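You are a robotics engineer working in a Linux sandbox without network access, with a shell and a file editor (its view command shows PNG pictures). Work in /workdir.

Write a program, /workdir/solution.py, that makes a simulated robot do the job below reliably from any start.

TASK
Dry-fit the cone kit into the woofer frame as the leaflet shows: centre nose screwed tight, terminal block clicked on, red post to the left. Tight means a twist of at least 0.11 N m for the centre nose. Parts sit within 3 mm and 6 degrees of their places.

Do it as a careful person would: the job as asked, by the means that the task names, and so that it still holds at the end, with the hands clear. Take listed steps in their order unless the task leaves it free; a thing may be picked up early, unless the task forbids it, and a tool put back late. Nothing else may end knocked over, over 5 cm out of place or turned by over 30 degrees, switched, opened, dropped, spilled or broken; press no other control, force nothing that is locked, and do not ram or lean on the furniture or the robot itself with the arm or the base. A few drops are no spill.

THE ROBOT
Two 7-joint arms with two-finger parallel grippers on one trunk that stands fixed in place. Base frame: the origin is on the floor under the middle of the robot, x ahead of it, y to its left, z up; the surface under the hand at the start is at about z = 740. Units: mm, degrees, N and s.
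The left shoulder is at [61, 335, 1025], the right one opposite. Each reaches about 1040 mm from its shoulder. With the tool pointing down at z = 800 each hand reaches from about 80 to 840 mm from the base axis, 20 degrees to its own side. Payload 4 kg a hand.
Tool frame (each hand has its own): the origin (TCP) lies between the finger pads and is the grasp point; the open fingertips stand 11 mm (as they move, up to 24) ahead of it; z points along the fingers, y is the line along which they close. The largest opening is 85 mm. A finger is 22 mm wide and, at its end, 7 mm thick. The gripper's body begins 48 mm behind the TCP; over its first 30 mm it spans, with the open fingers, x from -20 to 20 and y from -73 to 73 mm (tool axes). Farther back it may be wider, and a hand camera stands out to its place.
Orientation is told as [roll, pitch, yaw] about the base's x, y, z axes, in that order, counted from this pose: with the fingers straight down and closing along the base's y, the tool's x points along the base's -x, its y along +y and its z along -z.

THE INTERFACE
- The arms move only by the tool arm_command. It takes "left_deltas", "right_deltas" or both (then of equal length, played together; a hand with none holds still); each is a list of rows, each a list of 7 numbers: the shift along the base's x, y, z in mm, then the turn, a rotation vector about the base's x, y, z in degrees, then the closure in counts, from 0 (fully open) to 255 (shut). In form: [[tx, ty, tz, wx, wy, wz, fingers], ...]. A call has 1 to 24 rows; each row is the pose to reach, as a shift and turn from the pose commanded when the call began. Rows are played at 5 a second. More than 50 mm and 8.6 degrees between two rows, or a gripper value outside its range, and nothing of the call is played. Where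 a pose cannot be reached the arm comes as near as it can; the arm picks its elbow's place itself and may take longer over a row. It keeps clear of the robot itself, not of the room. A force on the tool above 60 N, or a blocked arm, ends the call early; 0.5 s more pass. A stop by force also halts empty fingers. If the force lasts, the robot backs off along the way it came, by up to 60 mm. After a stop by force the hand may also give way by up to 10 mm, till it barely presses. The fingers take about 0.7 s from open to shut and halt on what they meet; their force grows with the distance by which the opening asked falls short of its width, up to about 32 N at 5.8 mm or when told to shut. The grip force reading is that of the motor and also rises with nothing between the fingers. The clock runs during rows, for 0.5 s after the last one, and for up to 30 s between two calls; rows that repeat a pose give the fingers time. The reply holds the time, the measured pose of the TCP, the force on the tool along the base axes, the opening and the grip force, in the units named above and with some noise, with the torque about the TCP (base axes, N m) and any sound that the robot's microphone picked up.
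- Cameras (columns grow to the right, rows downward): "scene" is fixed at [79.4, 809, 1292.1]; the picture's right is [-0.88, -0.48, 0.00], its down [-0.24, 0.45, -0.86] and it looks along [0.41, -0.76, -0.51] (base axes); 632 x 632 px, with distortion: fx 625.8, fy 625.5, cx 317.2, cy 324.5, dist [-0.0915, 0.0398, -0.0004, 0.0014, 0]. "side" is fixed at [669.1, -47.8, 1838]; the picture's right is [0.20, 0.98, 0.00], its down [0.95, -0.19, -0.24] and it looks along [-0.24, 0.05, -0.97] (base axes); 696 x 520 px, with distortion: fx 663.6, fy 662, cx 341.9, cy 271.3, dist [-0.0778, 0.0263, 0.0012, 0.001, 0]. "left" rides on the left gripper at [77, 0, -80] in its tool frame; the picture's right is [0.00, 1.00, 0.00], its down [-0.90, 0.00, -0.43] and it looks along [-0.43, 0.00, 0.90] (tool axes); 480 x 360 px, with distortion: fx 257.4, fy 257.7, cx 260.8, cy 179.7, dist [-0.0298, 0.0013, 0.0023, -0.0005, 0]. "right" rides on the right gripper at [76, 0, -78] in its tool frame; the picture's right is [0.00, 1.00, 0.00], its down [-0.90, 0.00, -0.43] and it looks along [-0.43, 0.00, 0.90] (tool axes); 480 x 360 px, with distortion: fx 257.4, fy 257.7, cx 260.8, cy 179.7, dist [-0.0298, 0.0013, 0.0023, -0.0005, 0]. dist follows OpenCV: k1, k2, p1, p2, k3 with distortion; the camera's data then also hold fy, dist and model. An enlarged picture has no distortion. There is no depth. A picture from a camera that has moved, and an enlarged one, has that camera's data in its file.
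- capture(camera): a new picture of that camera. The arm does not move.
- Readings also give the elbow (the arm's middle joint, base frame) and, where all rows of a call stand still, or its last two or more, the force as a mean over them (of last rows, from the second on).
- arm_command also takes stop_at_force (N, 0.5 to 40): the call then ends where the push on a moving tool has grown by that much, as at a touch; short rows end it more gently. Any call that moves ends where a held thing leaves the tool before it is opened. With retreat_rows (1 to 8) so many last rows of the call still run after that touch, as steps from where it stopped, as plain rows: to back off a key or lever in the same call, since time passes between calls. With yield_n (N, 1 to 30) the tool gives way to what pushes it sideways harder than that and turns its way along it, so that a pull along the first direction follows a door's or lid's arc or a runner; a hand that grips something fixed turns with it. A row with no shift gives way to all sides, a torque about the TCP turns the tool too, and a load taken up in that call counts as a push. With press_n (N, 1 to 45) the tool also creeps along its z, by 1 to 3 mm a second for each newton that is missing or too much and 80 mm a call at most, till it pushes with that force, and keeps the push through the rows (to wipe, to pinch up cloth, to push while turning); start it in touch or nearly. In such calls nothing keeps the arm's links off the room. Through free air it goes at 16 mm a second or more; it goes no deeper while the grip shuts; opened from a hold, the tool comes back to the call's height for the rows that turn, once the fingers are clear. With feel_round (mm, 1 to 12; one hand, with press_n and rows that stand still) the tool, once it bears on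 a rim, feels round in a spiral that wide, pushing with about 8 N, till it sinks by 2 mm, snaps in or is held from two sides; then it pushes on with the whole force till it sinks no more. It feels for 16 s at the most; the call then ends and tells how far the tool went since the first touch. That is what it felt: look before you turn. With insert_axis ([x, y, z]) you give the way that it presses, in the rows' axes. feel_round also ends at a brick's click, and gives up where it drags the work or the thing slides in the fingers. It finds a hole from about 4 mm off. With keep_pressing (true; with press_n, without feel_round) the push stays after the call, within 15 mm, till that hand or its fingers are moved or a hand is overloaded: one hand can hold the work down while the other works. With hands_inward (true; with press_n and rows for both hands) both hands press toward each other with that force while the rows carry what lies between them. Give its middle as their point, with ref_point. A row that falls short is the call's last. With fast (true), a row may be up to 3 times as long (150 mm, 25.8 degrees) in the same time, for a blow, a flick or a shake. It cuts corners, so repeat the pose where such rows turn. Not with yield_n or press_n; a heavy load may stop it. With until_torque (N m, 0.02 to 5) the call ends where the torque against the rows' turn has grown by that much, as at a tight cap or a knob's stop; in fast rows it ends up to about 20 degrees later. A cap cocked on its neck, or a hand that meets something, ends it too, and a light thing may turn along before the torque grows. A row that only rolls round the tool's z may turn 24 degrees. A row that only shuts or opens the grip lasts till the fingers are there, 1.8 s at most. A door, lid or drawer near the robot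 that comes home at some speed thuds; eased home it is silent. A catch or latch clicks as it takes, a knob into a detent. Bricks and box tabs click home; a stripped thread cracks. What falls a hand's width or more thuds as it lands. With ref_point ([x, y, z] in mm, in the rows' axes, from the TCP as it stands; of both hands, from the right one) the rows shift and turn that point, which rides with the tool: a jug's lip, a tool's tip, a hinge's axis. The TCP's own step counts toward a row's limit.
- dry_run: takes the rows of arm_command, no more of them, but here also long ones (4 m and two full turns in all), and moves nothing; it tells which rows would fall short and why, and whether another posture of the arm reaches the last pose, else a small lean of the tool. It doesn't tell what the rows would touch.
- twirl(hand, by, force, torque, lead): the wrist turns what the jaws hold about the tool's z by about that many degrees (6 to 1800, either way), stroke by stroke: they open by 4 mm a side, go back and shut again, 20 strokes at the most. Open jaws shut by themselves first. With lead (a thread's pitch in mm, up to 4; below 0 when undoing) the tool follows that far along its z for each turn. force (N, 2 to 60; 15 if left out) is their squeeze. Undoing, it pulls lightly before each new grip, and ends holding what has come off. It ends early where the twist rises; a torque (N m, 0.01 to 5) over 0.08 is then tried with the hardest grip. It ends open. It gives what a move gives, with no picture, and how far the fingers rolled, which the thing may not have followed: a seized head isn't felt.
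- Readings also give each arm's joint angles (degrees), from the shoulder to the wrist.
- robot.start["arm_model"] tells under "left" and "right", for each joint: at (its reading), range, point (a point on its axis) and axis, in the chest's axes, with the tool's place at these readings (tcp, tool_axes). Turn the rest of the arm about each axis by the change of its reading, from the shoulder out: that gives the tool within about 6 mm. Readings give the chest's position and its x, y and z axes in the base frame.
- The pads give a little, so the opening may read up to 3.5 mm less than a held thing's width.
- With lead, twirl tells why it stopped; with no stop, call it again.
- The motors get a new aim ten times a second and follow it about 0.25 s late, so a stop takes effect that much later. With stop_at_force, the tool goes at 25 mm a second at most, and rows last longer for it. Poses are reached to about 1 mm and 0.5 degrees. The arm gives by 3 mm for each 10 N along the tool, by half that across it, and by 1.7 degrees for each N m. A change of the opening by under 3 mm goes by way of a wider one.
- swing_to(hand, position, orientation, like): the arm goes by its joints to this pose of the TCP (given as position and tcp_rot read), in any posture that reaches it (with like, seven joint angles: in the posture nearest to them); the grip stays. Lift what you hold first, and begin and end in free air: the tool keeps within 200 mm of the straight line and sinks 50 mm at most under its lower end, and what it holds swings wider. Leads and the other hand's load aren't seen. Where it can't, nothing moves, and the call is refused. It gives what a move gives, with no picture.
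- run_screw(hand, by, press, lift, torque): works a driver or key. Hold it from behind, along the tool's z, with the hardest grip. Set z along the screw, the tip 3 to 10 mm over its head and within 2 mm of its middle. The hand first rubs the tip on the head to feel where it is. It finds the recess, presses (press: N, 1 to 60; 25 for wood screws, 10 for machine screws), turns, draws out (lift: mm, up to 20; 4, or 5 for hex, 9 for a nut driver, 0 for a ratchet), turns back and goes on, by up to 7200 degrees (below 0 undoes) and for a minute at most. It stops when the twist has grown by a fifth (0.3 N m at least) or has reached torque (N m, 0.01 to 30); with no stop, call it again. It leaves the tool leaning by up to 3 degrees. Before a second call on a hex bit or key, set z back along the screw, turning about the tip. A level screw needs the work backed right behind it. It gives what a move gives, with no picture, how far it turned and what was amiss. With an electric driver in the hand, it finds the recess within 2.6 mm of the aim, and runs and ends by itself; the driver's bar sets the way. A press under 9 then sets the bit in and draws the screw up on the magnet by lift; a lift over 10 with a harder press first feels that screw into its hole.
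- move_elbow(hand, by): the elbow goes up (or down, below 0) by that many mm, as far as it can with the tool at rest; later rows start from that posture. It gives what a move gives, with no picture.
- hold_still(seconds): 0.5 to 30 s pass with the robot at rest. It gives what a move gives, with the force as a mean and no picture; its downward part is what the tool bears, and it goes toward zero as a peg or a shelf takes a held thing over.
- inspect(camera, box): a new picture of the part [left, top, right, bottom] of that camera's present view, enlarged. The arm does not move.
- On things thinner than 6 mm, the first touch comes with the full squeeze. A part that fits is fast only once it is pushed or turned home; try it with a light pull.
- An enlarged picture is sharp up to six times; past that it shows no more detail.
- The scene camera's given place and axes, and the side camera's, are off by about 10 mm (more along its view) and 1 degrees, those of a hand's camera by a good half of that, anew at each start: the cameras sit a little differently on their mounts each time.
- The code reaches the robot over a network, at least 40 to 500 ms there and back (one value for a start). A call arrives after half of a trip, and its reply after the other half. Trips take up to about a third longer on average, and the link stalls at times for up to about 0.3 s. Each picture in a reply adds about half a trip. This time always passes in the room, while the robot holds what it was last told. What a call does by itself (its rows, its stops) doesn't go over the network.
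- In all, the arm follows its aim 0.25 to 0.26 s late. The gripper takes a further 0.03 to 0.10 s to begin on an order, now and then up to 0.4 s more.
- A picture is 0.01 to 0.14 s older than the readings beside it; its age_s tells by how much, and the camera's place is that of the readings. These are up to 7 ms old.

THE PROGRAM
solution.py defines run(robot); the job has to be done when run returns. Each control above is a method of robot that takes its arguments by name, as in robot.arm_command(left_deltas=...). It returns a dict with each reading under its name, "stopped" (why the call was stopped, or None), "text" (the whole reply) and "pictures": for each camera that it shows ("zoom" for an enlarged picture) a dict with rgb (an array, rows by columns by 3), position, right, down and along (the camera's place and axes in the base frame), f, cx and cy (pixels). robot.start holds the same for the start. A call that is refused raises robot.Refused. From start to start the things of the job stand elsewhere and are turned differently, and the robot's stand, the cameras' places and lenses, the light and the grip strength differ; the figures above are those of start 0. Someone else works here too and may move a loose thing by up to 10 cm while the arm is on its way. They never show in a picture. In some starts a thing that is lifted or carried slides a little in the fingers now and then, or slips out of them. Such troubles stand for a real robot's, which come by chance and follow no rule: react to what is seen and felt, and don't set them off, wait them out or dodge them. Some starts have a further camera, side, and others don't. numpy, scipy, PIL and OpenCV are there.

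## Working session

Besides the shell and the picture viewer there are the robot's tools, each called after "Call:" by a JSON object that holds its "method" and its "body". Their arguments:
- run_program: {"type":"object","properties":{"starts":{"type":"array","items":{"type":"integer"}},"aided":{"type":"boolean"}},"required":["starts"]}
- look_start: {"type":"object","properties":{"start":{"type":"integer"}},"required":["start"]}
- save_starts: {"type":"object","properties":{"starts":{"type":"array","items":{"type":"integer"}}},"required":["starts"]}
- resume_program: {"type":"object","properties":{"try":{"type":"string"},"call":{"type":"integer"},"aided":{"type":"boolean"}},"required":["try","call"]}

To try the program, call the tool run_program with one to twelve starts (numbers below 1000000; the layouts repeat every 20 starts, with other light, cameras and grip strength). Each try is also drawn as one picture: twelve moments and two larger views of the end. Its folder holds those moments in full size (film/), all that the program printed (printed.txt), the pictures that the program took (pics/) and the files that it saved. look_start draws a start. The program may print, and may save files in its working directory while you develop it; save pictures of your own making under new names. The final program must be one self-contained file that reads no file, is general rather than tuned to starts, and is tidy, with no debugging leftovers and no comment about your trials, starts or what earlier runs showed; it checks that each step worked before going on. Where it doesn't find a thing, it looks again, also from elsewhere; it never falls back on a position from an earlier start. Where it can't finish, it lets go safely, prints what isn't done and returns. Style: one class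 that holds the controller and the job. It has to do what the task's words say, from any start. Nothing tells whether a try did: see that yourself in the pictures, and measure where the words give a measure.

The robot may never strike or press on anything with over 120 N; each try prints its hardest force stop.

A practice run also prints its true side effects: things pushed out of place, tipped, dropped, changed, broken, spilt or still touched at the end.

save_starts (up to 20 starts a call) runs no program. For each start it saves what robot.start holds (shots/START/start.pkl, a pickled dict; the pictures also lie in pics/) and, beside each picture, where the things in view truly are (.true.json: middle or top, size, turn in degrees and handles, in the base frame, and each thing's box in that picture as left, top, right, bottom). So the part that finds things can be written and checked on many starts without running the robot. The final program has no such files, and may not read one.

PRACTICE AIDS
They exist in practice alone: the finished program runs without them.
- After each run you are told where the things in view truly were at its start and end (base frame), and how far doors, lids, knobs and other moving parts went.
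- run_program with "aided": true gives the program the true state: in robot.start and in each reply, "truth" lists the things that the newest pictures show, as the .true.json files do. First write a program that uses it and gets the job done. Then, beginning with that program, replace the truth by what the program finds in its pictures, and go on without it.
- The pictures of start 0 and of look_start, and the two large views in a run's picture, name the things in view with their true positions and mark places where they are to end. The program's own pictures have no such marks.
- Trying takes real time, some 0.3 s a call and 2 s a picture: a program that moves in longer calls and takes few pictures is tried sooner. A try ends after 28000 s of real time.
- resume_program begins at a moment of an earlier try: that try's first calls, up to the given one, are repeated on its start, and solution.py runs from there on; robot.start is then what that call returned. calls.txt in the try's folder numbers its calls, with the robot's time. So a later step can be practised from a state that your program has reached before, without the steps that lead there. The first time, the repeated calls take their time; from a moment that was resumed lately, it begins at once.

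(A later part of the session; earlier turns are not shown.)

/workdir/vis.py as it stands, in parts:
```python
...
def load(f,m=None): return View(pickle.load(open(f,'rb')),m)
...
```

View /workdir/runs/015_start7/film.png

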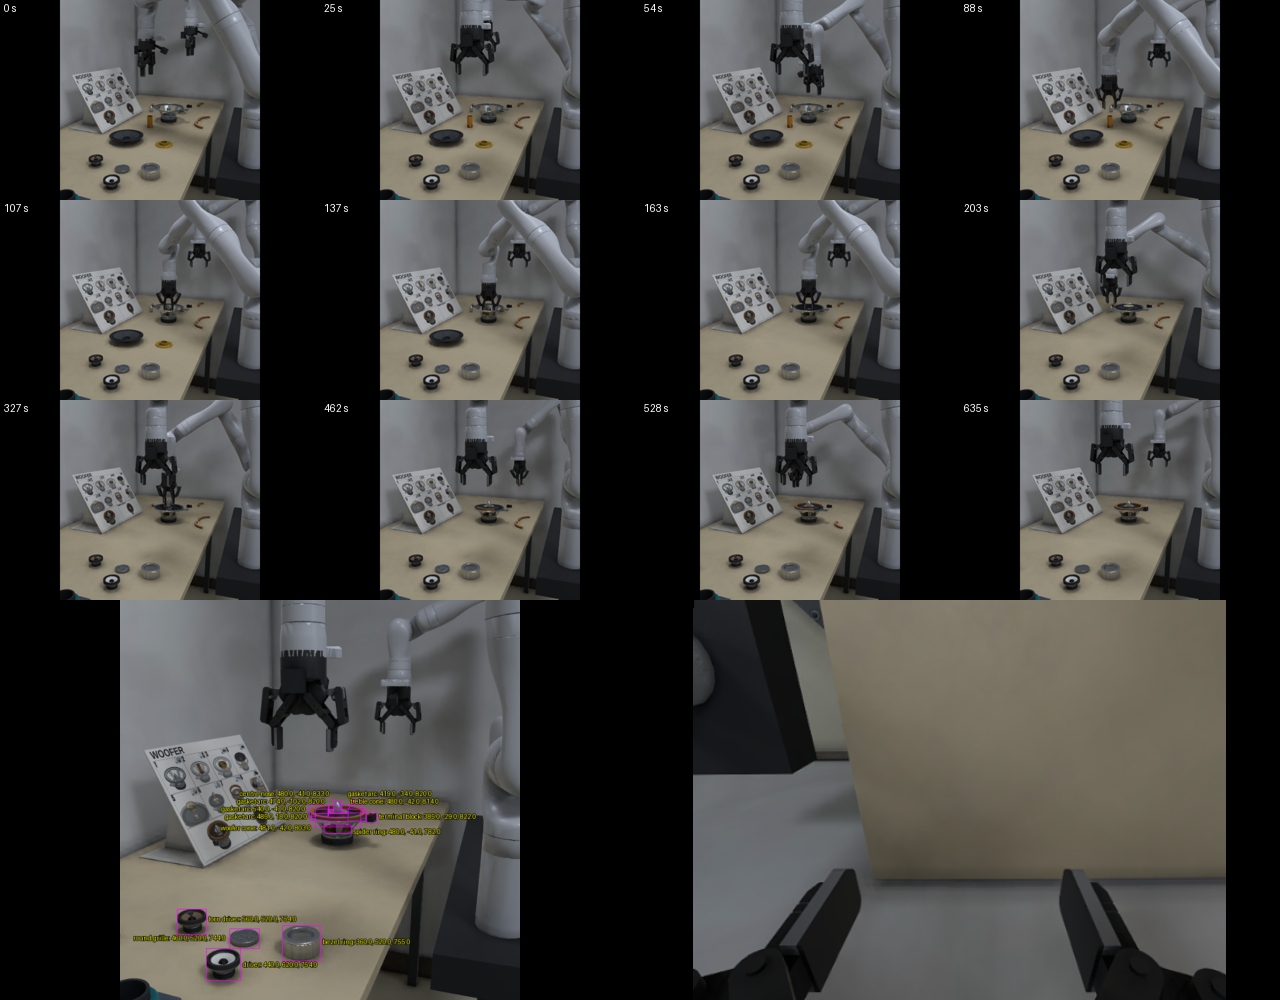

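```bash
cd /workdir && cat dbg.py mont.py; for s in 0 1 2 3 5 7; do echo "== $s"; sed -n '1,/centre nose/p' runs/015_start$s/printed.txt | grep -v BALANCE | cut -c1-200; done | head -230
```

```text
import json,re,glob,os,sys
exec(open('/workdir/src/a_vision.py').read())
def runinfo(run):
    t=open(f'/workdir/runs/{run}/printed.txt').read()
    M={h:np.array(json.loads(m)) for h,m in re.findall(r'MOUNT (\w+) (\[.*?\])',t)}
    Bl={h:np.array(json.loads(m)) for h,m in re.findall(r'BALANCE (\w+) (\[.*?\])',t)}
    F={h:pose_of(json.loads(m),float(y)) for h,m,y in re.findall(r'MOUNT (\w+) .*? FRAME (\[.*?\]) (\S+)',t)}
    return M,Bl,F
def pic(run,n):
    f=glob.glob(f'/workdir/runs/{run}/pics/{n:03d}_*.png')[0]
    d=json.load(open(f[:-4]+'.json')); d['rgb']=cv2.imread(f)[...,::-1].copy(); return d
def rview(run,n,hand):
    M,Bl,F=runinfo(run); return make_view(pic(run,n),M.get(hand,np.zeros(6)),Bl.get(hand,np.ones(3)))
def draw(view,model,pose,k=1.5,reach=.6,hidden=None,txt=''):
    im=cv2.resize(np.clip(view.image,0,255).astype(np.uint8)[...,::-1],None,fx=k,fy=k,interpolation=cv2.INTER_CUBIC).copy()
    m=match_edges(view,model,pose,reach,hidden) if model is not None else None
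    if m is not None:
        u=project(view,apply(pose,m.points)); g=abs(((u-m.pixels)*m.normals).sum(1))
        for p,ok in zip(u,m.found&(g<max(.8,.35*m.scale))):
            cv2.circle(im,tuple(np.round(((p+.5)*k-.5)*16).astype(int)),14,(0,255,0) if ok else (0,0,255),-1,shift=4)
    cv2.putText(im,txt,(3,14),0,.5,(255,255,0),1)
    return im
def sheet(T,cols,out='/workdir/pics/m1.png'):
    h=max(t.shape[0] for t in T); w=max(t.shape[1] for t in T)
    T=[cv2.copyMakeBorder(t,0,h-t.shape[0],0,w-t.shape[1],0) for t in T]
    while len(T)%cols: T.append(np.zeros_like(T[0]))
    cv2.imwrite(out,np.vstack([np.hstack(T[i:i+cols]) for i in range(0,len(T),cols)]))
import sys,cv2,numpy as np
# mont.py out cols w files...
out,cols,w=sys.argv[1],int(sys.argv[2]),int(sys.argv[3]); h=w*3//4
T=[]
for f in sys.argv[4:]:
    i=cv2.imread(f); t=np.zeros((h,w,3),np.uint8)
    if i is not None:
        k=min(w/i.shape[1],h/i.shape[0]); i=cv2.resize(i,(int(i.shape[1]*k),int(i.shape[0]*k)),interpolation=cv2.INTER_CUBIC if k>1 else cv2.INTER_AREA); t[:i.shape[0],:i.shape[1]]=i
    cv2.putText(t,'/'.join(f.split('/')[-2:])[-34:-4],(3,13),0,.45,(0,255,0),1); T.append(t)
while len(T)%cols: T.append(np.zeros((h,w,3),np.uint8))
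cv2.imwrite(out,np.vstack([np.hstack(T[i:i+cols]) for i in range(0,len(T),cols)]))
== 0
MOUNT right [4.33, 2.086, -16.493, 0.013, 0.224, 0.095] FRAME [479.47, 58.98, 739.74] -0.03 0.238 [0.9, 0.8, 0.89, 0.8, 0.91]
MOUNT left [-0.961, 4.833, -0.78, -0.082, 0.136, -0.698] FRAME [480.12, 61.14, 737.8] -0.12 0.191 [0.91, 0.92, 1.0, 0.98, 0.96]
LOOSE 72.0 [('voice ', 595, -1, 1.0), ('treble', 548, -83, 1.0), ('gasket', 462, -408, 1.0), ('gasket', 534, -230, 1.0), ('gasket', 418, -151, 1.0), ('gasket', 350, -274, 0.99), ('termin', 642, -325, 
voice coil left t 83.0 yaw 135 room 28 look q0.76 [ 0.1 -0.6] 
   hand table 26.0 q0.65 [-0. -1.  0.] free q0.91 [ 0.1 -0.6 -2.7 -0.3 -1.4 -0. ] 
   hand over 26.0 q0.66 [-0.1 -0.9  0. ] free q0.91 [ 0.3 -0.6 -3.3 -0.4 -1.6 -0. ] 
   frame q1.00 [ 0.3 -0.1] yaw 135 
   lower 12.0 26.0 
   check q0.49 [-0.2  0.   2.6] tilt 0.8 yaw 0.0 frame q0.99 [0.2 0.1] -0.0 
   => True 103.5 [('voice ', 480, 61, 781, 68, 0)] [-416.  142.]
spider ring left t 109.0 yaw 135 room 67 look q0.83 [-0.4  0. ] 
   hand table 32.0 q0.84 [ 0.2 -0.8  0. ] free q0.79 [ 0.2 -0.8  0.1 -0.1  0.  -0. ] 
   hand over 32.0 q0.87 [ 0.2 -0.6  0. ] free q0.85 [-0.1 -0.6 -0.1 -0.4 -1.2 -0. ] 
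   frame q1.00 [ 0.3 -0.4] yaw 135 
   lower 35.9 32.0 
   check q0.67 [ 0.6 -0.6 -2. ] tilt 2.4 yaw 0.0 frame q1.00 [ 0.2 -0. ] -0.0 
   => True 128.6 [('spider', 481, 60, 782, -2, 0)] [-416.  142.]
woofer cone left t 133.1 yaw 135 room 59 look q0.98 [ 0.4 -0.7] 
   blocked [3.868e+02 2.600e+02 7.723e+02 1.349e+02 1.000e-01 1.000e-01] [387.8 259.9 771.6]
   => LOST 137.9 [('woofer', 387, 259, 755, -1, 0)] [-416.  142.]
   search woofer cone 0 [(array([387., 260.]), 0.96)]
woofer cone left t 144.6 yaw 135 room 59 look q1.00 [ 0.2 -0.3] 
   blocked [3.865e+02 2.595e+02 7.723e+02 1.349e+02 1.000e-01 1.000e-01] [387.6 260.  771.6]
   => LOST 149.2 [('woofer', 387, 259, 755, -1, 0)] [-416.  142.]
   search woofer cone 0 [(array([387., 261.]), 0.93)]
woofer cone left t 156.0 yaw 135 room 59 look q1.00 [ 0.1 -0.5] 
   hand table 32.5 q0.86 [-0.2 -0.7  0. ] free q1.00 [-0.3 -0.7 -0.6  0.2 -0.   0. ] 
   hand over 32.5 q0.74 [-0.1 -0.8  0. ] free q0.83 [-0.2 -0.9 -0.5  0.2 -0.1  0. ] 
   frame q1.00 [ 0.2 -0.1] yaw 135 
   lower 48.0 32.5 
   check q1.00 [ 0.  -0.4  0.5] tilt 0.2 yaw 0.0 frame q0.98 [-0.5 -0.1] -0.0 
   => True 174.2 [('woofer', 480, 60, 803, -1, 0)] [-416.  142.]
   OFF right 182.4 [ 1.3  3.4 -0.8 -0.3  0.  -0.2]
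treble cone right t 182.4 yaw -105 room 28 look q0.69 [-0.5 -3.9] 
   hand table 49.4 q0.76 [0.  0.1 0. ] free q0.98 [ 1.4  0.3 -2.2 -0.3  0.6 -0. ] 
   hand over 49.4 q0.65 [0.1 0.1 0. ] free q0.93 [ 1.6  0.3 -2.3 -0.4  0.6 -0. ] 
   frame q1.00 [-0.1  0.1] yaw -105 
   lower 62.2 49.4 
   check q0.94 [0.4 1.9 2.6] tilt 0.5 yaw -0.0 frame q0.94 [0.2 0.2] 0.0 
   => True 200.5 [('treble', 480, 61, 814, 113, 0)] [-416.  142.]
centre nose right t 205.9 yaw -105 room 31 look q0.78 [ 0.7 -1.3] 
== 1
MOUNT right [-3.266, -4.755, 1.432, 0.09, -0.172, -0.494] FRAME [481.33, 60.56, 740.16] 0.06 0.213 [0.97, 0.76, 1.0, 0.8, 0.96]
MOUNT left [-0.85, -6.895, 8.777, -0.224, -0.155, 0.042] FRAME [478.83, 60.07, 739.04] -0.03 0.228 [0.93, 0.94, 0.96, 0.88, 0.97]
LOOSE 73.2 [('woofer', 546, 275, 1.0), ('treble', 576, -84, 1.0), ('gasket', 428, -373, 1.0), ('gasket', 553, -337, 1.0), ('gasket', 369, -267, 1.0), ('gasket', 492, -101, 1.0), ('voice ', 317, 33, 0.
voice coil left t 82.8 yaw 165 room 28 look q0.82 [-0.2 -1.3] 
   hand table 26.6 q0.62 [0.2 0.8 0. ] free q0.81 [-1.3  1.   1.  -0.2 -0.6 -0. ] 
   hand over 26.6 q0.60 [-0.3  0.9  0. ] free q0.78 [-1.6  1.2  1.  -0.3 -0.4 -0. ] 
   frame q1.00 [ 0.2 -0.2] yaw 165 
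   lower 11.6 26.6 
   check q0.57 [-0.3 -0.5  4.7] tilt 2.0 yaw -0.0 frame q0.99 [ 0.3 -0.2] -0.0 
   => True 103.9 [('voice ', 480, 60, 781, -172, 0)] [-420.  141.]
spider ring left t 109.3 yaw 165 room 109 look q0.94 [-1.3 -1.1] 
   hand table 32.8 q0.77 [-0.2  0.6  0. ] free q0.76 [-0.4  0.6  0.3  0.  -0.8 -0. ] 
   hand over 32.5 q0.68 [0.1 0.6 0. ] free q0.72 [ 0.   0.6 -0.2 -0.5 -0.8 -0. ] 
   frame q0.97 [0. 0.] yaw 165 
   lower 35.6 32.5 
   check q0.69 [-0.3 -0.5 -2.2] tilt 1.4 yaw 0.0 frame q0.87 [-0.1  0.1] 0.0 
   => True 131.8 [('spider', 480, 60, 782, -149, 0)] [-420.  141.]
woofer cone left t 136.4 yaw 165 room 87 look q0.98 [-0.7 -0.8] 
   hand table 32.8 q0.63 [0.3 0.9 0. ] free q0.93 [ 0.3  0.9 -0.6  0.1  0.2  0. ] 
   hand over 32.8 q0.74 [0.1 0.6 0. ] free q0.91 [ 0.1  0.5 -0.4  0.1  0.1  0. ] 
   frame q1.00 [-0.   0.3] yaw 165 
   lower 48.3 32.8 
   check q1.00 [0.3 0.1 0.2] tilt 0.2 yaw 0.0 frame q0.99 [ 0.3 -0. ] 0.0 
   => True 155.4 [('woofer', 480, 60, 803, -111, 0)] [-420.  141.]
treble cone right t 164.2 yaw -90 room 23 look q0.72 [2.5 0.1] 
   hand table 51.5 q0.83 [-0.2  1.8  0. ] free q0.89 [ 0.9  1.7 -1.6  0.1  0.4  0. ] 
   hand over 51.5 q0.77 [0.  2.1 0. ] free q0.87 [ 1.2  1.9 -1.4  0.1  0.4  0. ] 
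   frame q0.98 [0.  0.9] yaw -90 
   lower 68.5 ('feel', [0.0, 1.8, 0.0], ' it sank and bears again, or is held fro') 63.0 51.5 
   check q0.96 [-0.1  2.8  1.5] tilt 0.3 yaw 0.0 frame q0.95 [-0.9  0.2] 0.2 
   => True 193.6 [('treble', 479, 62, 814, -76, 0)] [-420.  141.]
centre nose right t 198.8 yaw -90 room 48 look q0.78 [1.2 0.4] 
== 2
MOUNT right [1.468, 0.701, -6.842, 0.155, 0.163, 0.064] FRAME [579.82, 61.41, 738.39] 0.07 0.217 [0.82, 0.77, 0.9, 0.67, 0.77]
MOUNT left [4.222, 3.995, 11.319, 0.032, -0.032, -0.621] FRAME [579.45, 59.75, 740.66] 0.2 0.241 [0.83, 0.82, 0.88, 0.67, 0.85]
LOOSE 74.6 [('gasket', 406, 20, 1.0), ('treble', 549, -130, 1.0), ('gasket', 410, -335, 1.0), ('gasket', 674, -330, 1.0), ('gasket', 473, -182, 1.0), ('termin', 678, -112, 1.0), ('voice ', 401, 172, 0
voice coil left t 84.1 yaw 120 room 55 look q0.71 [-0.2 -0.6] 
   hand table 25.3 q0.76 [0.2 0.9 0. ] free q0.91 [-0.6  0.8  0.3  0.  -0.5  0. ] 
   hand over 25.3 q0.74 [-0.1  1.1  0. ] free q0.94 [-1.   1.   0.7  0.  -0.5  0. ] 
   frame q0.95 [ 0.3 -0.4] yaw 120 
   lower 11.9 25.3 
   check q0.49 [ 0.6 -0.4  8.9] tilt 1.7 yaw 0.0 frame q0.82 [ 0.  -0.2] 0.1 
   => True 104.5 [('voice ', 580, 61, 781, 51, 0)] [-438.  142.]
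spider ring left t 109.3 yaw 120 room 74 look q0.93 [-0.9 -0.1] 
   hand table 31.8 q0.74 [-0.1  0.9  0. ] free q0.77 [-0.3  0.9 -0.2  0.3 -1.8  0. ] 
   OFF left 119.4 [ 0.9  3.1  0.9 -0.1  0.   0. ]
   hand over 31.8 q0.75 [-0.   1.3  0. ] free q0.72 [-0.2  1.2 -0.1  1.1 -1.5  0. ] 
   frame q0.89 [-0. -0.] yaw 120 
   lower 69.7 ('feel', [1.0, 1.2, -33.6], 'it sank and bears again, or is held from') 36.2 31.8 
   check q0.63 [ 2.1  1.5 -4.4] tilt 2.7 yaw 0.0 frame q0.76 [0.2 0. ] 0.1 
   => True 136.2 [('spider', 582, 61, 782, -97, 0)] [-438.  142.]
woofer cone left t 140.9 yaw 120 room 95 look q0.96 [-0.2 -0.3] 
   hand table 32.9 q0.84 [0. 1. 0.] free q0.95 [-0.1  1.  -0.4  0.2 -0.1 -0. ] 
   hand over 32.9 q0.60 [-0.1  1.1  0. ] free q0.74 [-0.3  1.1 -0.5  0.2 -0.  -0. ] 
   frame q0.96 [0.  0.3] yaw 120 
   lower 48.2 32.9 
   check q0.99 [-1.2  0.3  0.1] tilt 0.6 yaw 0.0 frame q0.77 [-0.1  0.1] 0.1 
   => True 160.7 [('woofer', 579, 60, 803, -43, 0)] [-438.  142.]
treble cone right t 169.1 yaw -90 room 32 look q1.00 [ 0.5 -0.5] 
   hand table 49.4 q0.97 [ 0.  -0.2  0. ] free q0.98 [ 0.  -0.1  0.1 -0.2  0.5  0. ] 
   hand over 49.4 q0.95 [-0.4 -0.1  0. ] free q0.97 [ 0.1 -0.1 -0.5 -0.2  0.5  0. ] 
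   frame q0.84 [-0.1 -0.3] yaw -90 
   lower 63.9 49.4 
   check q1.00 [-0.   1.4  2.1] tilt 0.7 yaw -0.0 frame q0.96 [-0.  -0.1] 0.0 
   => True 189.6 [('treble', 580, 61, 814, -160, 0)] [-438.  142.]
centre nose right t 194.3 yaw -60 room 16 look q0.88 [ 0.1 -0.9] 
== 3
MOUNT right [2.73, 2.29, -8.233, -0.407, -0.129, -0.097] FRAME [530.85, 9.77, 740.78] 0.05 0.188 [0.87, 0.69, 0.89, 0.51, 0.87]
MOUNT left [-2.569, 0.496, 1.16, -0.232, -0.047, 0.176] FRAME [529.0, 10.67, 739.68] 0.12 0.248 [0.77, 0.8, 0.91, 0.77, 0.77]
LOOSE 73.7 [('treble', 529, -120, 1.0), ('gasket', 378, -303, 1.0), ('gasket', 409, -203, 1.0), ('gasket', 675, -116, 1.0), ('gasket', 630, -335, 0.97), ('voice ', 342, 94, 0.97), ('centre', 596, -238
voice coil left t 83.8 yaw 120 room 66 look q0.77 [ 0.5 -0.2] 
   hand table 26.6 q0.66 [-0.1  1.1  0. ] free q0.84 [-1.4  1.3  0.8 -0.2 -0.6  0. ] 
   hand over 26.6 q0.75 [-0.6  0.9  0. ] free q0.91 [-1.7  1.   0.7 -0.1 -0.6  0. ] 
   frame q0.86 [ 0.2 -0.3] yaw 120 
   lower 12.0 26.6 
   check q0.51 [-1.  -0.3  5.3] tilt 1.5 yaw 0.0 frame q0.75 [ 0.1 -0.5] 0.1 
   => True 104.7 [('voice ', 529, 10, 781, -148, 0)] [-421.  154.]
spider ring left t 109.9 yaw 120 room 65 look q0.92 [-0.  -0.2] 
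   hand table 32.4 q0.69 [-0.3  0.8  0. ] free q0.85 [-0.7  0.9 -0.1  0.1 -2.3 -0. ] 
   hand over 32.4 q0.72 [-0.2  0.8  0. ] free q0.75 [-0.6  0.8 -0.2  0.2 -2.2 -0. ] 
   frame q0.84 [0.  0.1] yaw 120 
   lower 68.5 ('feel', [1.9, -0.1, -0.9], '') 34.9 32.0 
   check q0.63 [ 0.8 -0.8 -3.5] tilt 2.8 yaw 0.0 frame q0.71 [1.  0.9] -0.0 
   => True 151.2 [('spider', 532, 10, 782, -24, 0)] [-421.  154.]
woofer cone left t 155.8 yaw 120 room 43 look q0.96 [-0.1  0.4] 
   hand table 32.2 q1.00 [-0.  1.  0.] free q1.00 [-0.   1.  -0.3 -0.   0.   0. ] 
   hand over 32.2 q0.74 [0. 1. 0.] free q0.74 [-0.   1.  -0.2  0.   0.  -0. ] 
   frame q0.93 [0.2 0.9] yaw 120 
   lower 48.2 32.2 
   check q1.00 [-0.6 -0.1  0.2] tilt 0.4 yaw 0.0 frame q0.79 [ 0.1 -0.1] -0.1 
   => True 174.5 [('woofer', 531, 11, 803, -17, 0)] [-421.  154.]
treble cone right t 183.2 yaw -90 room 21 look q0.99 [ 0.2 -0.5] 
   hand table 50.3 q0.65 [-0.1  1.1  0. ] free q0.62 [ 0.5  1.  -0.7  0.3  0.8  0. ] 
   hand over 50.3 q0.88 [-0.1  1.5  0. ] free q0.87 [ 0.2  1.4 -0.5  0.3 -0.1  0. ] 
   frame q0.97 [0.1 0.8] yaw -90 
   lower 64.0 50.3 
   check q1.00 [0.6 0.7 1.6] tilt 0.8 yaw 0.0 frame q0.92 [-0.1  0.9] 0.0 
   => True 202.3 [('treble', 531, 11, 814, -14, 0)] [-421.  154.]
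centre nose right t 207.1 yaw -90 room 55 look q0.83 [ 0.7 -1. ] 
== 5
MOUNT right [8.598, 0.832, -5.093, -0.221, 0.116, -0.436] FRAME [431.04, 10.86, 740.92] 0.08 0.268 [0.86, 0.77, 0.89, 0.62, 0.85]
MOUNT left [-1.341, 0.857, -1.465, -0.339, 0.389, -0.012] FRAME [429.04, 11.49, 740.75] 0.1 0.294 [0.72, 0.77, 0.87, 0.83, 0.71]
LOOSE 70.3 [('treble', 502, -117, 1.0), ('gasket', 631, -241, 1.0), ('gasket', 324, -210, 1.0), ('gasket', 415, -192, 1.0), ('termin', 511, -328, 1.0), ('voice ', 410, 414, 0.9), ('spider', 294, 252, 
voice coil left t 80.2 yaw 120 room 109 look q0.78 [ 0.4 -0.5] 
   hand table 25.1 q0.72 [-0.1  0.4  0. ] free q0.90 [-0.9  0.1  0.5  0.3 -0.4 -0. ] 
   hand over 25.1 q0.78 [-0.4  0.1  0. ] free q0.93 [-1.2 -0.2  0.4  0.3 -0.5 -0. ] 
   frame q0.77 [ 0.5 -0.6] yaw 120 
   lower 11.7 25.1 
   check q0.40 [-0.6  0.1  5. ] tilt 0.4 yaw 0.0 frame q0.62 [ 0.5 -0.4] 0.1 
   => True 101.1 [('voice ', 430, 11, 781, 48, 0)] [-379.  143.]
spider ring left t 105.8 yaw 120 room 47 look q0.87 [ 0.2 -0.1] 
   hand table 31.9 q0.69 [-0.1 -0.1  0. ] free q0.81 [-0.4 -0.  -0.2  0.3 -2.4 -0. ] 
   hand over 31.9 q0.62 [0.2 0.  0. ] free q0.74 [-0.1  0.  -0.1  0.8 -2.1 -0. ] 
   frame q0.81 [0.  0.1] yaw 120 
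   lower 35.9 31.9 
   check q0.64 [-0.4  0.9 -4. ] tilt 2.9 yaw 0.0 frame q0.66 [0.4 0. ] 0.1 
   => True 124.2 [('spider', 430, 10, 782, 11, 0)] [-379.  143.]
woofer cone left t 128.4 yaw 120 room 65 look q1.00 [ 0.3 -0.1] 
   hand table 32.4 q0.71 [-0.5  0.3  0. ] free q1.00 [-0.7  0.4 -0.9 -0.1 -0.2  0. ] 
   hand over 32.4 q0.42 [-0.4  0.2  0. ] free q0.64 [-0.7  0.2 -0.8  0.1 -0.5  0. ] 
   frame q0.71 [-0.2  0.3] yaw 120 
   lower 69.4 ('feel', [-2.7, 1.5, -0.6], 'it sank and bears again, or is held from') 47.5 32.4 
   check q1.00 [-1.5  1.3  0.1] tilt 0.4 yaw 0.0 frame q0.67 [-0.5  1.4] -2.4 
   => True 154.1 [('woofer', 429, 13, 803, 163, 0)] [-379.  143.]
treble cone right t 162.4 yaw -90 room 20 look q0.94 [0.7 0.2] 
   hand table 49.3 q0.96 [-0.1  1.5  0. ] free q0.96 [-0.1  1.4  0.2  0.1  0.3  0. ] 
   hand over 49.3 q0.92 [0.2 1.5 0. ] free q0.92 [ 0.3  1.4 -0.1  0.1  0.4 -0. ] 
   frame q0.87 [-0.5  1. ] yaw -92 
   lower 69.9 ('feel', [-2.6, 1.5, -5.7], ' it sank and bears again, or is held fro') 64.4 49.3 
   check q0.97 [-2.7  0.9  1.5] tilt 0.8 yaw 0.0 frame q0.91 [-0.5  0.7] -1.5 
   => True 184.3 [('treble', 427, 12, 814, -21, 0)] [-379.  143.]
centre nose right t 189.3 yaw -90 room 76 look q0.89 [1.3 0.7] 
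== 7
MOUNT right [8.889, -4.517, -3.788, 0.242, 0.43, -0.092] FRAME [480.6, -40.48, 738.98] -0.17 0.227 [0.83, 0.75, 0.86, 0.54, 0.82]
MOUNT left [-1.893, -0.051, 8.433, -0.018, -0.13, 0.705] FRAME [479.23, -39.15, 739.3] -0.03 0.313 [0.67, 0.63, 0.84, 0.7, 0.65]
LOOSE 78.9 [('voice ', 536, 90, 1.0), ('woofer', 561, 292, 1.0), ('treble', 457, -219, 1.0), ('gasket', 667, -305, 1.0), ('gasket', 397, -451, 0.99), ('termin', 443, -368, 0.97), ('centre', 636, -179,
voice coil left t 89.3 yaw 105 room 22 look q0.87 [-1.  -0.2] 
   hand table 26.3 q0.69 [-0.2  1.   0. ] free q0.86 [-1.3  1.2  1.  -0.3 -0.3 -0. ] 
   hand over 26.3 q0.72 [-0.2  0.8  0. ] free q0.84 [-1.1  1.1  0.6 -0.2 -0.5 -0. ] 
   frame q0.62 [ 0.3 -0.4] yaw 105 
   lower 12.2 26.3 
   check q0.52 [0.  0.9 0.9] tilt 0.4 yaw 0.0 frame q0.62 [ 0.3 -0.6] 0.2 
   => True 112.0 [('voice ', 481, -40, 781, 60, 0)] [-459.  146.]
spider ring left t 117.5 yaw 105 room 45 look q0.89 [-1.2  0.2] 
   hand table 32.9 q0.72 [-0.1  1.1  0. ] free q0.74 [-0.6  1.2  0.3 -0.1 -2.6 -0. ] 
   hand over 32.9 q0.63 [0.2 1.2 0. ] free q0.72 [-0.1  1.2  0.2  0.5 -2.3 -0. ] 
   frame q0.69 [-0.4  0.2] yaw 105 
   lower 36.2 32.9 
   check q0.60 [ 0.6  1.  -4.5] tilt 2.8 yaw 0.0 frame q0.62 [0.3 0.1] 0.2 
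   => True 140.5 [('spider', 481, -40, 782, -167, 0)] [-459.  146.]
woofer cone left t 146.0 yaw 105 room 104 look q1.00 [-0.8 -0.1] 
   hand table 32.7 q0.81 [-0.2  0.6  0. ] free q1.00 [-0.2  0.5 -0.5  0.2  0.1 -0. ] 
   hand over 32.7 q0.63 [-0.2  0.9  0. ] free q0.77 [-0.3  0.8 -0.5  0.2  0.1 -0. ] 
   frame q0.78 [-0.5  0.6] yaw 105 
   lower 48.0 32.7 
   check q1.00 [1.  0.3 0.1] tilt 0.6 yaw 0.0 frame q0.62 [-0.2 -0.2] 0.2 
   => True 167.5 [('woofer', 481, -40, 803, 56, 0)] [-459.  146.]
treble cone right t 176.1 yaw -90 room 24 look q0.93 [ 0.5 -0.4] 
   hand table 50.5 q0.81 [0.2 1.  0. ] free q0.94 [ 0.4  1.  -0.1 -0.2  1.   0. ] 
   hand over 50.5 q0.89 [-0.1  0.9  0. ] free q0.93 [ 0.6  1.  -0.6 -0.2  0.9  0. ] 
   frame q0.86 [-0.3  0.6] yaw -90 
   lower 64.2 50.5 
   check q1.00 [0.3 0.  1.4] tilt 0.7 yaw -0.0 frame q0.84 [-0.2  0.9] 0.7 
   => True 198.1 [('treble', 480, -40, 814, -95, 0)] [-459.  146.]
centre nose right t 203.1 yaw -90 room 22 look q0.86 [ 1.4 -1.1] 
```

```bash
cd /workdir && ls runs/015_start3/pics | grep png | tr '\n' ' '; echo; cat runs/015_start3/pics/$(ls runs/015_start3/pics | grep json | tail -1); grep -c . runs/015_start3/calls.txt; grep -n -v arm_command runs/015_start3/calls.txt | tr '\n' ';' | cut -c1-3000
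```

```text
000_left.png 000_right.png 000_scene.png 000_side.png 007_zoom.png 009_zoom.png 011_zoom.png 012_zoom.png 016_zoom.png 017_zoom.png 019_zoom.png 020_zoom.png 023_zoom.png 025_zoom.png 028_zoom.png 030_zoom.png 033_zoom.png 037_zoom.png 039_zoom.png 042_zoom.png 044_zoom.png 047_zoom.png 051_zoom.png 056_zoom.png 061_zoom.png 062_zoom.png 069_zoom.png 073_zoom.png 078_zoom.png 083_zoom.png 084_zoom.png 094_zoom.png 098_zoom.png 102_zoom.png 107_zoom.png 108_zoom.png 115_zoom.png 119_zoom.png 124_zoom.png 128_zoom.png 129_zoom.png 137_zoom.png 141_zoom.png 145_zoom.png 149_zoom.png 150_zoom.png 171_zoom.png 174_zoom.png 179_zoom.png 183_zoom.png 184_zoom.png 190_zoom.png 193_zoom.png 198_zoom.png 202_zoom.png 203_zoom.png 211_zoom.png 214_zoom.png 218_zoom.png 222_zoom.png 223_zoom.png 230_zoom.png 233_zoom.png 237_zoom.png 241_zoom.png 242_zoom.png 249_zoom.png 252_zoom.png 256_zoom.png 260_zoom.png 261_zoom.png 269_zoom.png 271_zoom.png 273_zoom.png 275_zoom.png 277_zoom.png 
{"position": [559.6, 3.6, 1016.3], "right": [-0.073, -0.9973, 0.0008], "down": [-0.901, 0.0663, 0.4287], "along": [-0.4276, 0.0306, -0.9035], "f": 288.5, "cx": 244.1, "cy": 210.1, "age_s": 0.031}246
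6:6 10.7 s inspect;7:7 10.8 s inspect;9:9 14.0 s inspect;10:10 14.1 s inspect;13:13 18.8 s inspect;14:14 19.0 s inspect;16:16 22.3 s inspect;17:17 22.4 s inspect;19:19 33.2 s inspect;21:21 36.3 s inspect;23:23 41.3 s inspect;25:25 45.1 s inspect;27:27 49.8 s inspect;30:30 57.3 s inspect;32:32 60.3 s inspect;34:34 65.2 s inspect;36:36 69.1 s inspect;38:38 73.8 s inspect;41:41 83.8 s inspect;45:45 88.7 s inspect;49:49 94.0 s inspect;50:50 94.2 s inspect;56:56 104.8 s inspect;59:59 110.1 s inspect;63:63 114.3 s inspect;67:67 120.5 s inspect;68:68 120.7 s inspect;77:77 151.3 s inspect;80:80 156.1 s inspect;84:84 160.2 s inspect;88:88 165.8 s inspect;89:89 166.0 s inspect;95:95 174.6 s inspect;99:99 183.3 s inspect;103:103 188.0 s inspect;107:107 193.0 s inspect;108:108 193.3 s inspect;115:115 202.4 s inspect;118:118 207.2 s inspect;122:122 211.4 s inspect;126:126 217.1 s inspect;127:127 217.3 s inspect;130:130 268.9 s twirl;132:132 326.6 s twirl;134:134 391.4 s twirl;144:144 403.1 s inspect;147:147 408.5 s inspect;151:151 412.5 s inspect;155:155 419.2 s inspect;156:156 419.4 s inspect;162:162 427.9 s inspect;165:165 432.7 s inspect;169:169 436.3 s inspect;173:173 442.6 s inspect;174:174 442.8 s inspect;181:181 468.3 s inspect;184:184 473.2 s inspect;188:188 476.8 s inspect;192:192 482.8 s inspect;193:193 483.0 s inspect;199:199 491.3 s inspect;202:202 496.9 s inspect;206:206 500.4 s inspect;210:210 507.7 s inspect;211:211 507.9 s inspect;217:217 516.2 s inspect;220:220 521.7 s inspect;224:224 525.9 s inspect;228:228 533.3 s inspect;229:229 533.5 s inspect;236:236 543.7 s inspect;238:238 546.0 s inspect;240:240 548.4 s inspect;242:242 550.8 s inspect;244:244 553.4 s inspect;
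```

```bash
cd /workdir && R=runs/015_start3/pics; python mont.py pics/m1.png 3 560 $R/171_zoom.png $R/183_zoom.png $R/184_zoom.png $R/190_zoom.png $R/202_zoom.png $R/203_zoom.png $R/249_zoom.png $R/261_zoom.png $R/269_zoom.png; python -c "
import cv2
print(cv2.imread('/workdir/runs/015_start3/pics/184_zoom.png').shape)"
```

```text
(358, 480, 3)
```

View /workdir/pics/m1.png

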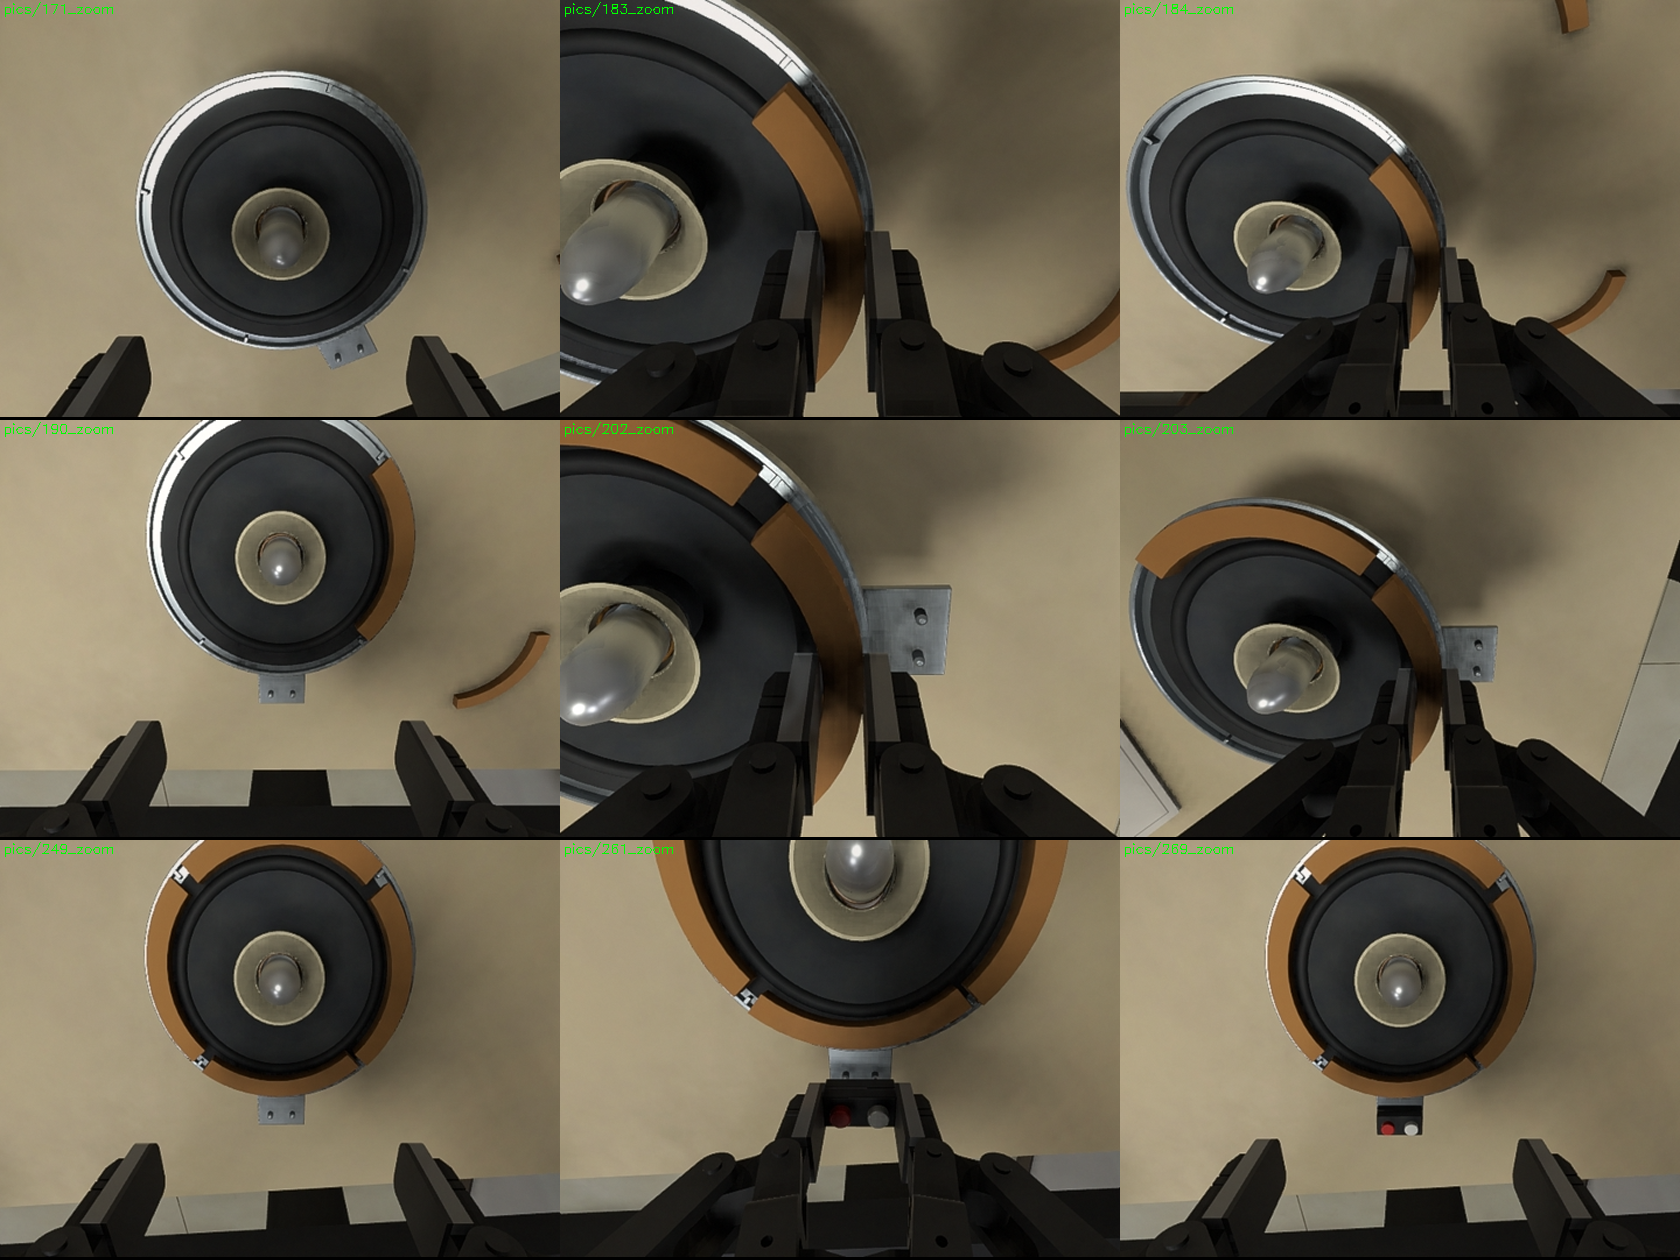

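```bash
cd /workdir && grep -h -A0 "LOOSE\|way\|STOP" runs/015_start7/printed.txt | cut -c1-500; python - <<'E'
import json,glob
zs=set()
for f in glob.glob('/workdir/shots/*/pics/*scene.true.json')+glob.glob('/workdir/shots/*/*scene.true.json'):
    d=json.load(open(f))
    L=d if isinstance(d,list) else d.get('things',d)
    for t in L:
        if t['name']=='woofer frame': zs.add((f.split('/')[3],tuple(t.get('centre',t.get('middle')))))
print(sorted(zs,key=lambda a:int(a[0])))
E
ls runs/015_start7/pics | grep png | tr '\n' ' '; df -h /workdir | tail -1; nproc
```

```text
LOOSE 78.9 [('voice ', 536, 90, 1.0), ('woofer', 561, 292, 1.0), ('treble', 457, -219, 1.0), ('gasket', 667, -305, 1.0), ('gasket', 397, -451, 0.99), ('termin', 443, -368, 0.97), ('centre', 636, -179, 0.92), ('gasket', 319, -142, 0.85), ('spider', 399, 274, 0.82), ('gasket', 644, -291, 0.73)] [685.  37.]
[('0', (466.0, 60.0, 782.0)), ('1', (466.0, 60.0, 782.0)), ('2', (566.0, 60.0, 782.0)), ('3', (516.0, 10.0, 782.0)), ('4', (416.0, 10.0, 782.0)), ('5', (416.0, 10.0, 782.0)), ('6', (416.0, 10.0, 782.0)), ('7', (467.0, -40.0, 782.0)), ('8', (416.0, 60.0, 782.0)), ('9', (466.0, 60.0, 782.0)), ('10', (467.0, -40.0, 782.0)), ('11', (466.0, 60.0, 782.0)), ('12', (417.0, -40.0, 782.0)), ('13', (516.0, 10.0, 782.0)), ('14', (516.0, 60.0, 782.0)), ('15', (466.0, -90.0, 782.0)), ('16', (516.0, 10.0, 782.0)), ('17', (467.0, -40.0, 782.0)), ('18', (466.0, 60.0, 782.0)), ('19', (466.0, 60.0, 782.0))]
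000_left.png 000_right.png 000_scene.png 000_side.png 008_zoom.png 009_zoom.png 011_zoom.png 012_zoom.png 016_zoom.png 017_zoom.png 020_zoom.png 021_zoom.png 024_zoom.png 026_zoom.png 029_zoom.png 031_zoom.png 034_zoom.png 038_zoom.png 040_zoom.png 043_zoom.png 045_zoom.png 048_zoom.png 052_zoom.png 057_zoom.png 062_zoom.png 063_zoom.png 070_zoom.png 074_zoom.png 079_zoom.png 084_zoom.png 085_zoom.png 093_zoom.png 097_zoom.png 101_zoom.png 106_zoom.png 107_zoom.png 114_zoom.png 119_zoom.png 124_zoom.png 128_zoom.png 129_zoom.png 138_zoom.png 142_zoom.png 146_zoom.png 151_zoom.png 152_zoom.png 173_zoom.png 176_zoom.png 181_zoom.png 185_zoom.png 186_zoom.png 194_zoom.png 196_zoom.png 198_zoom.png 201_zoom.png 205_zoom.png 210_zoom.png 211_zoom.png 218_zoom.png 222_zoom.png 226_zoom.png 230_zoom.png 231_zoom.png 239_zoom.png 242_zoom.png 244_scene.png 246_zoom.png 248_zoom.png 255_zoom.png 256_zoom.png 258_zoom.png 259_zoom.png 263_zoom.png 264_zoom.png 266_zoom.png 267_zoom.png 270_zoom.png 274_zoom.png 280_zoom.png 281_zoom.png 288_zoom.png 291_zoom.png 295_zoom.png 299_zoom.png 300_zoom.png 308_zoom.png /dev/vda        252G  1.8G   80G   3% /
2
```

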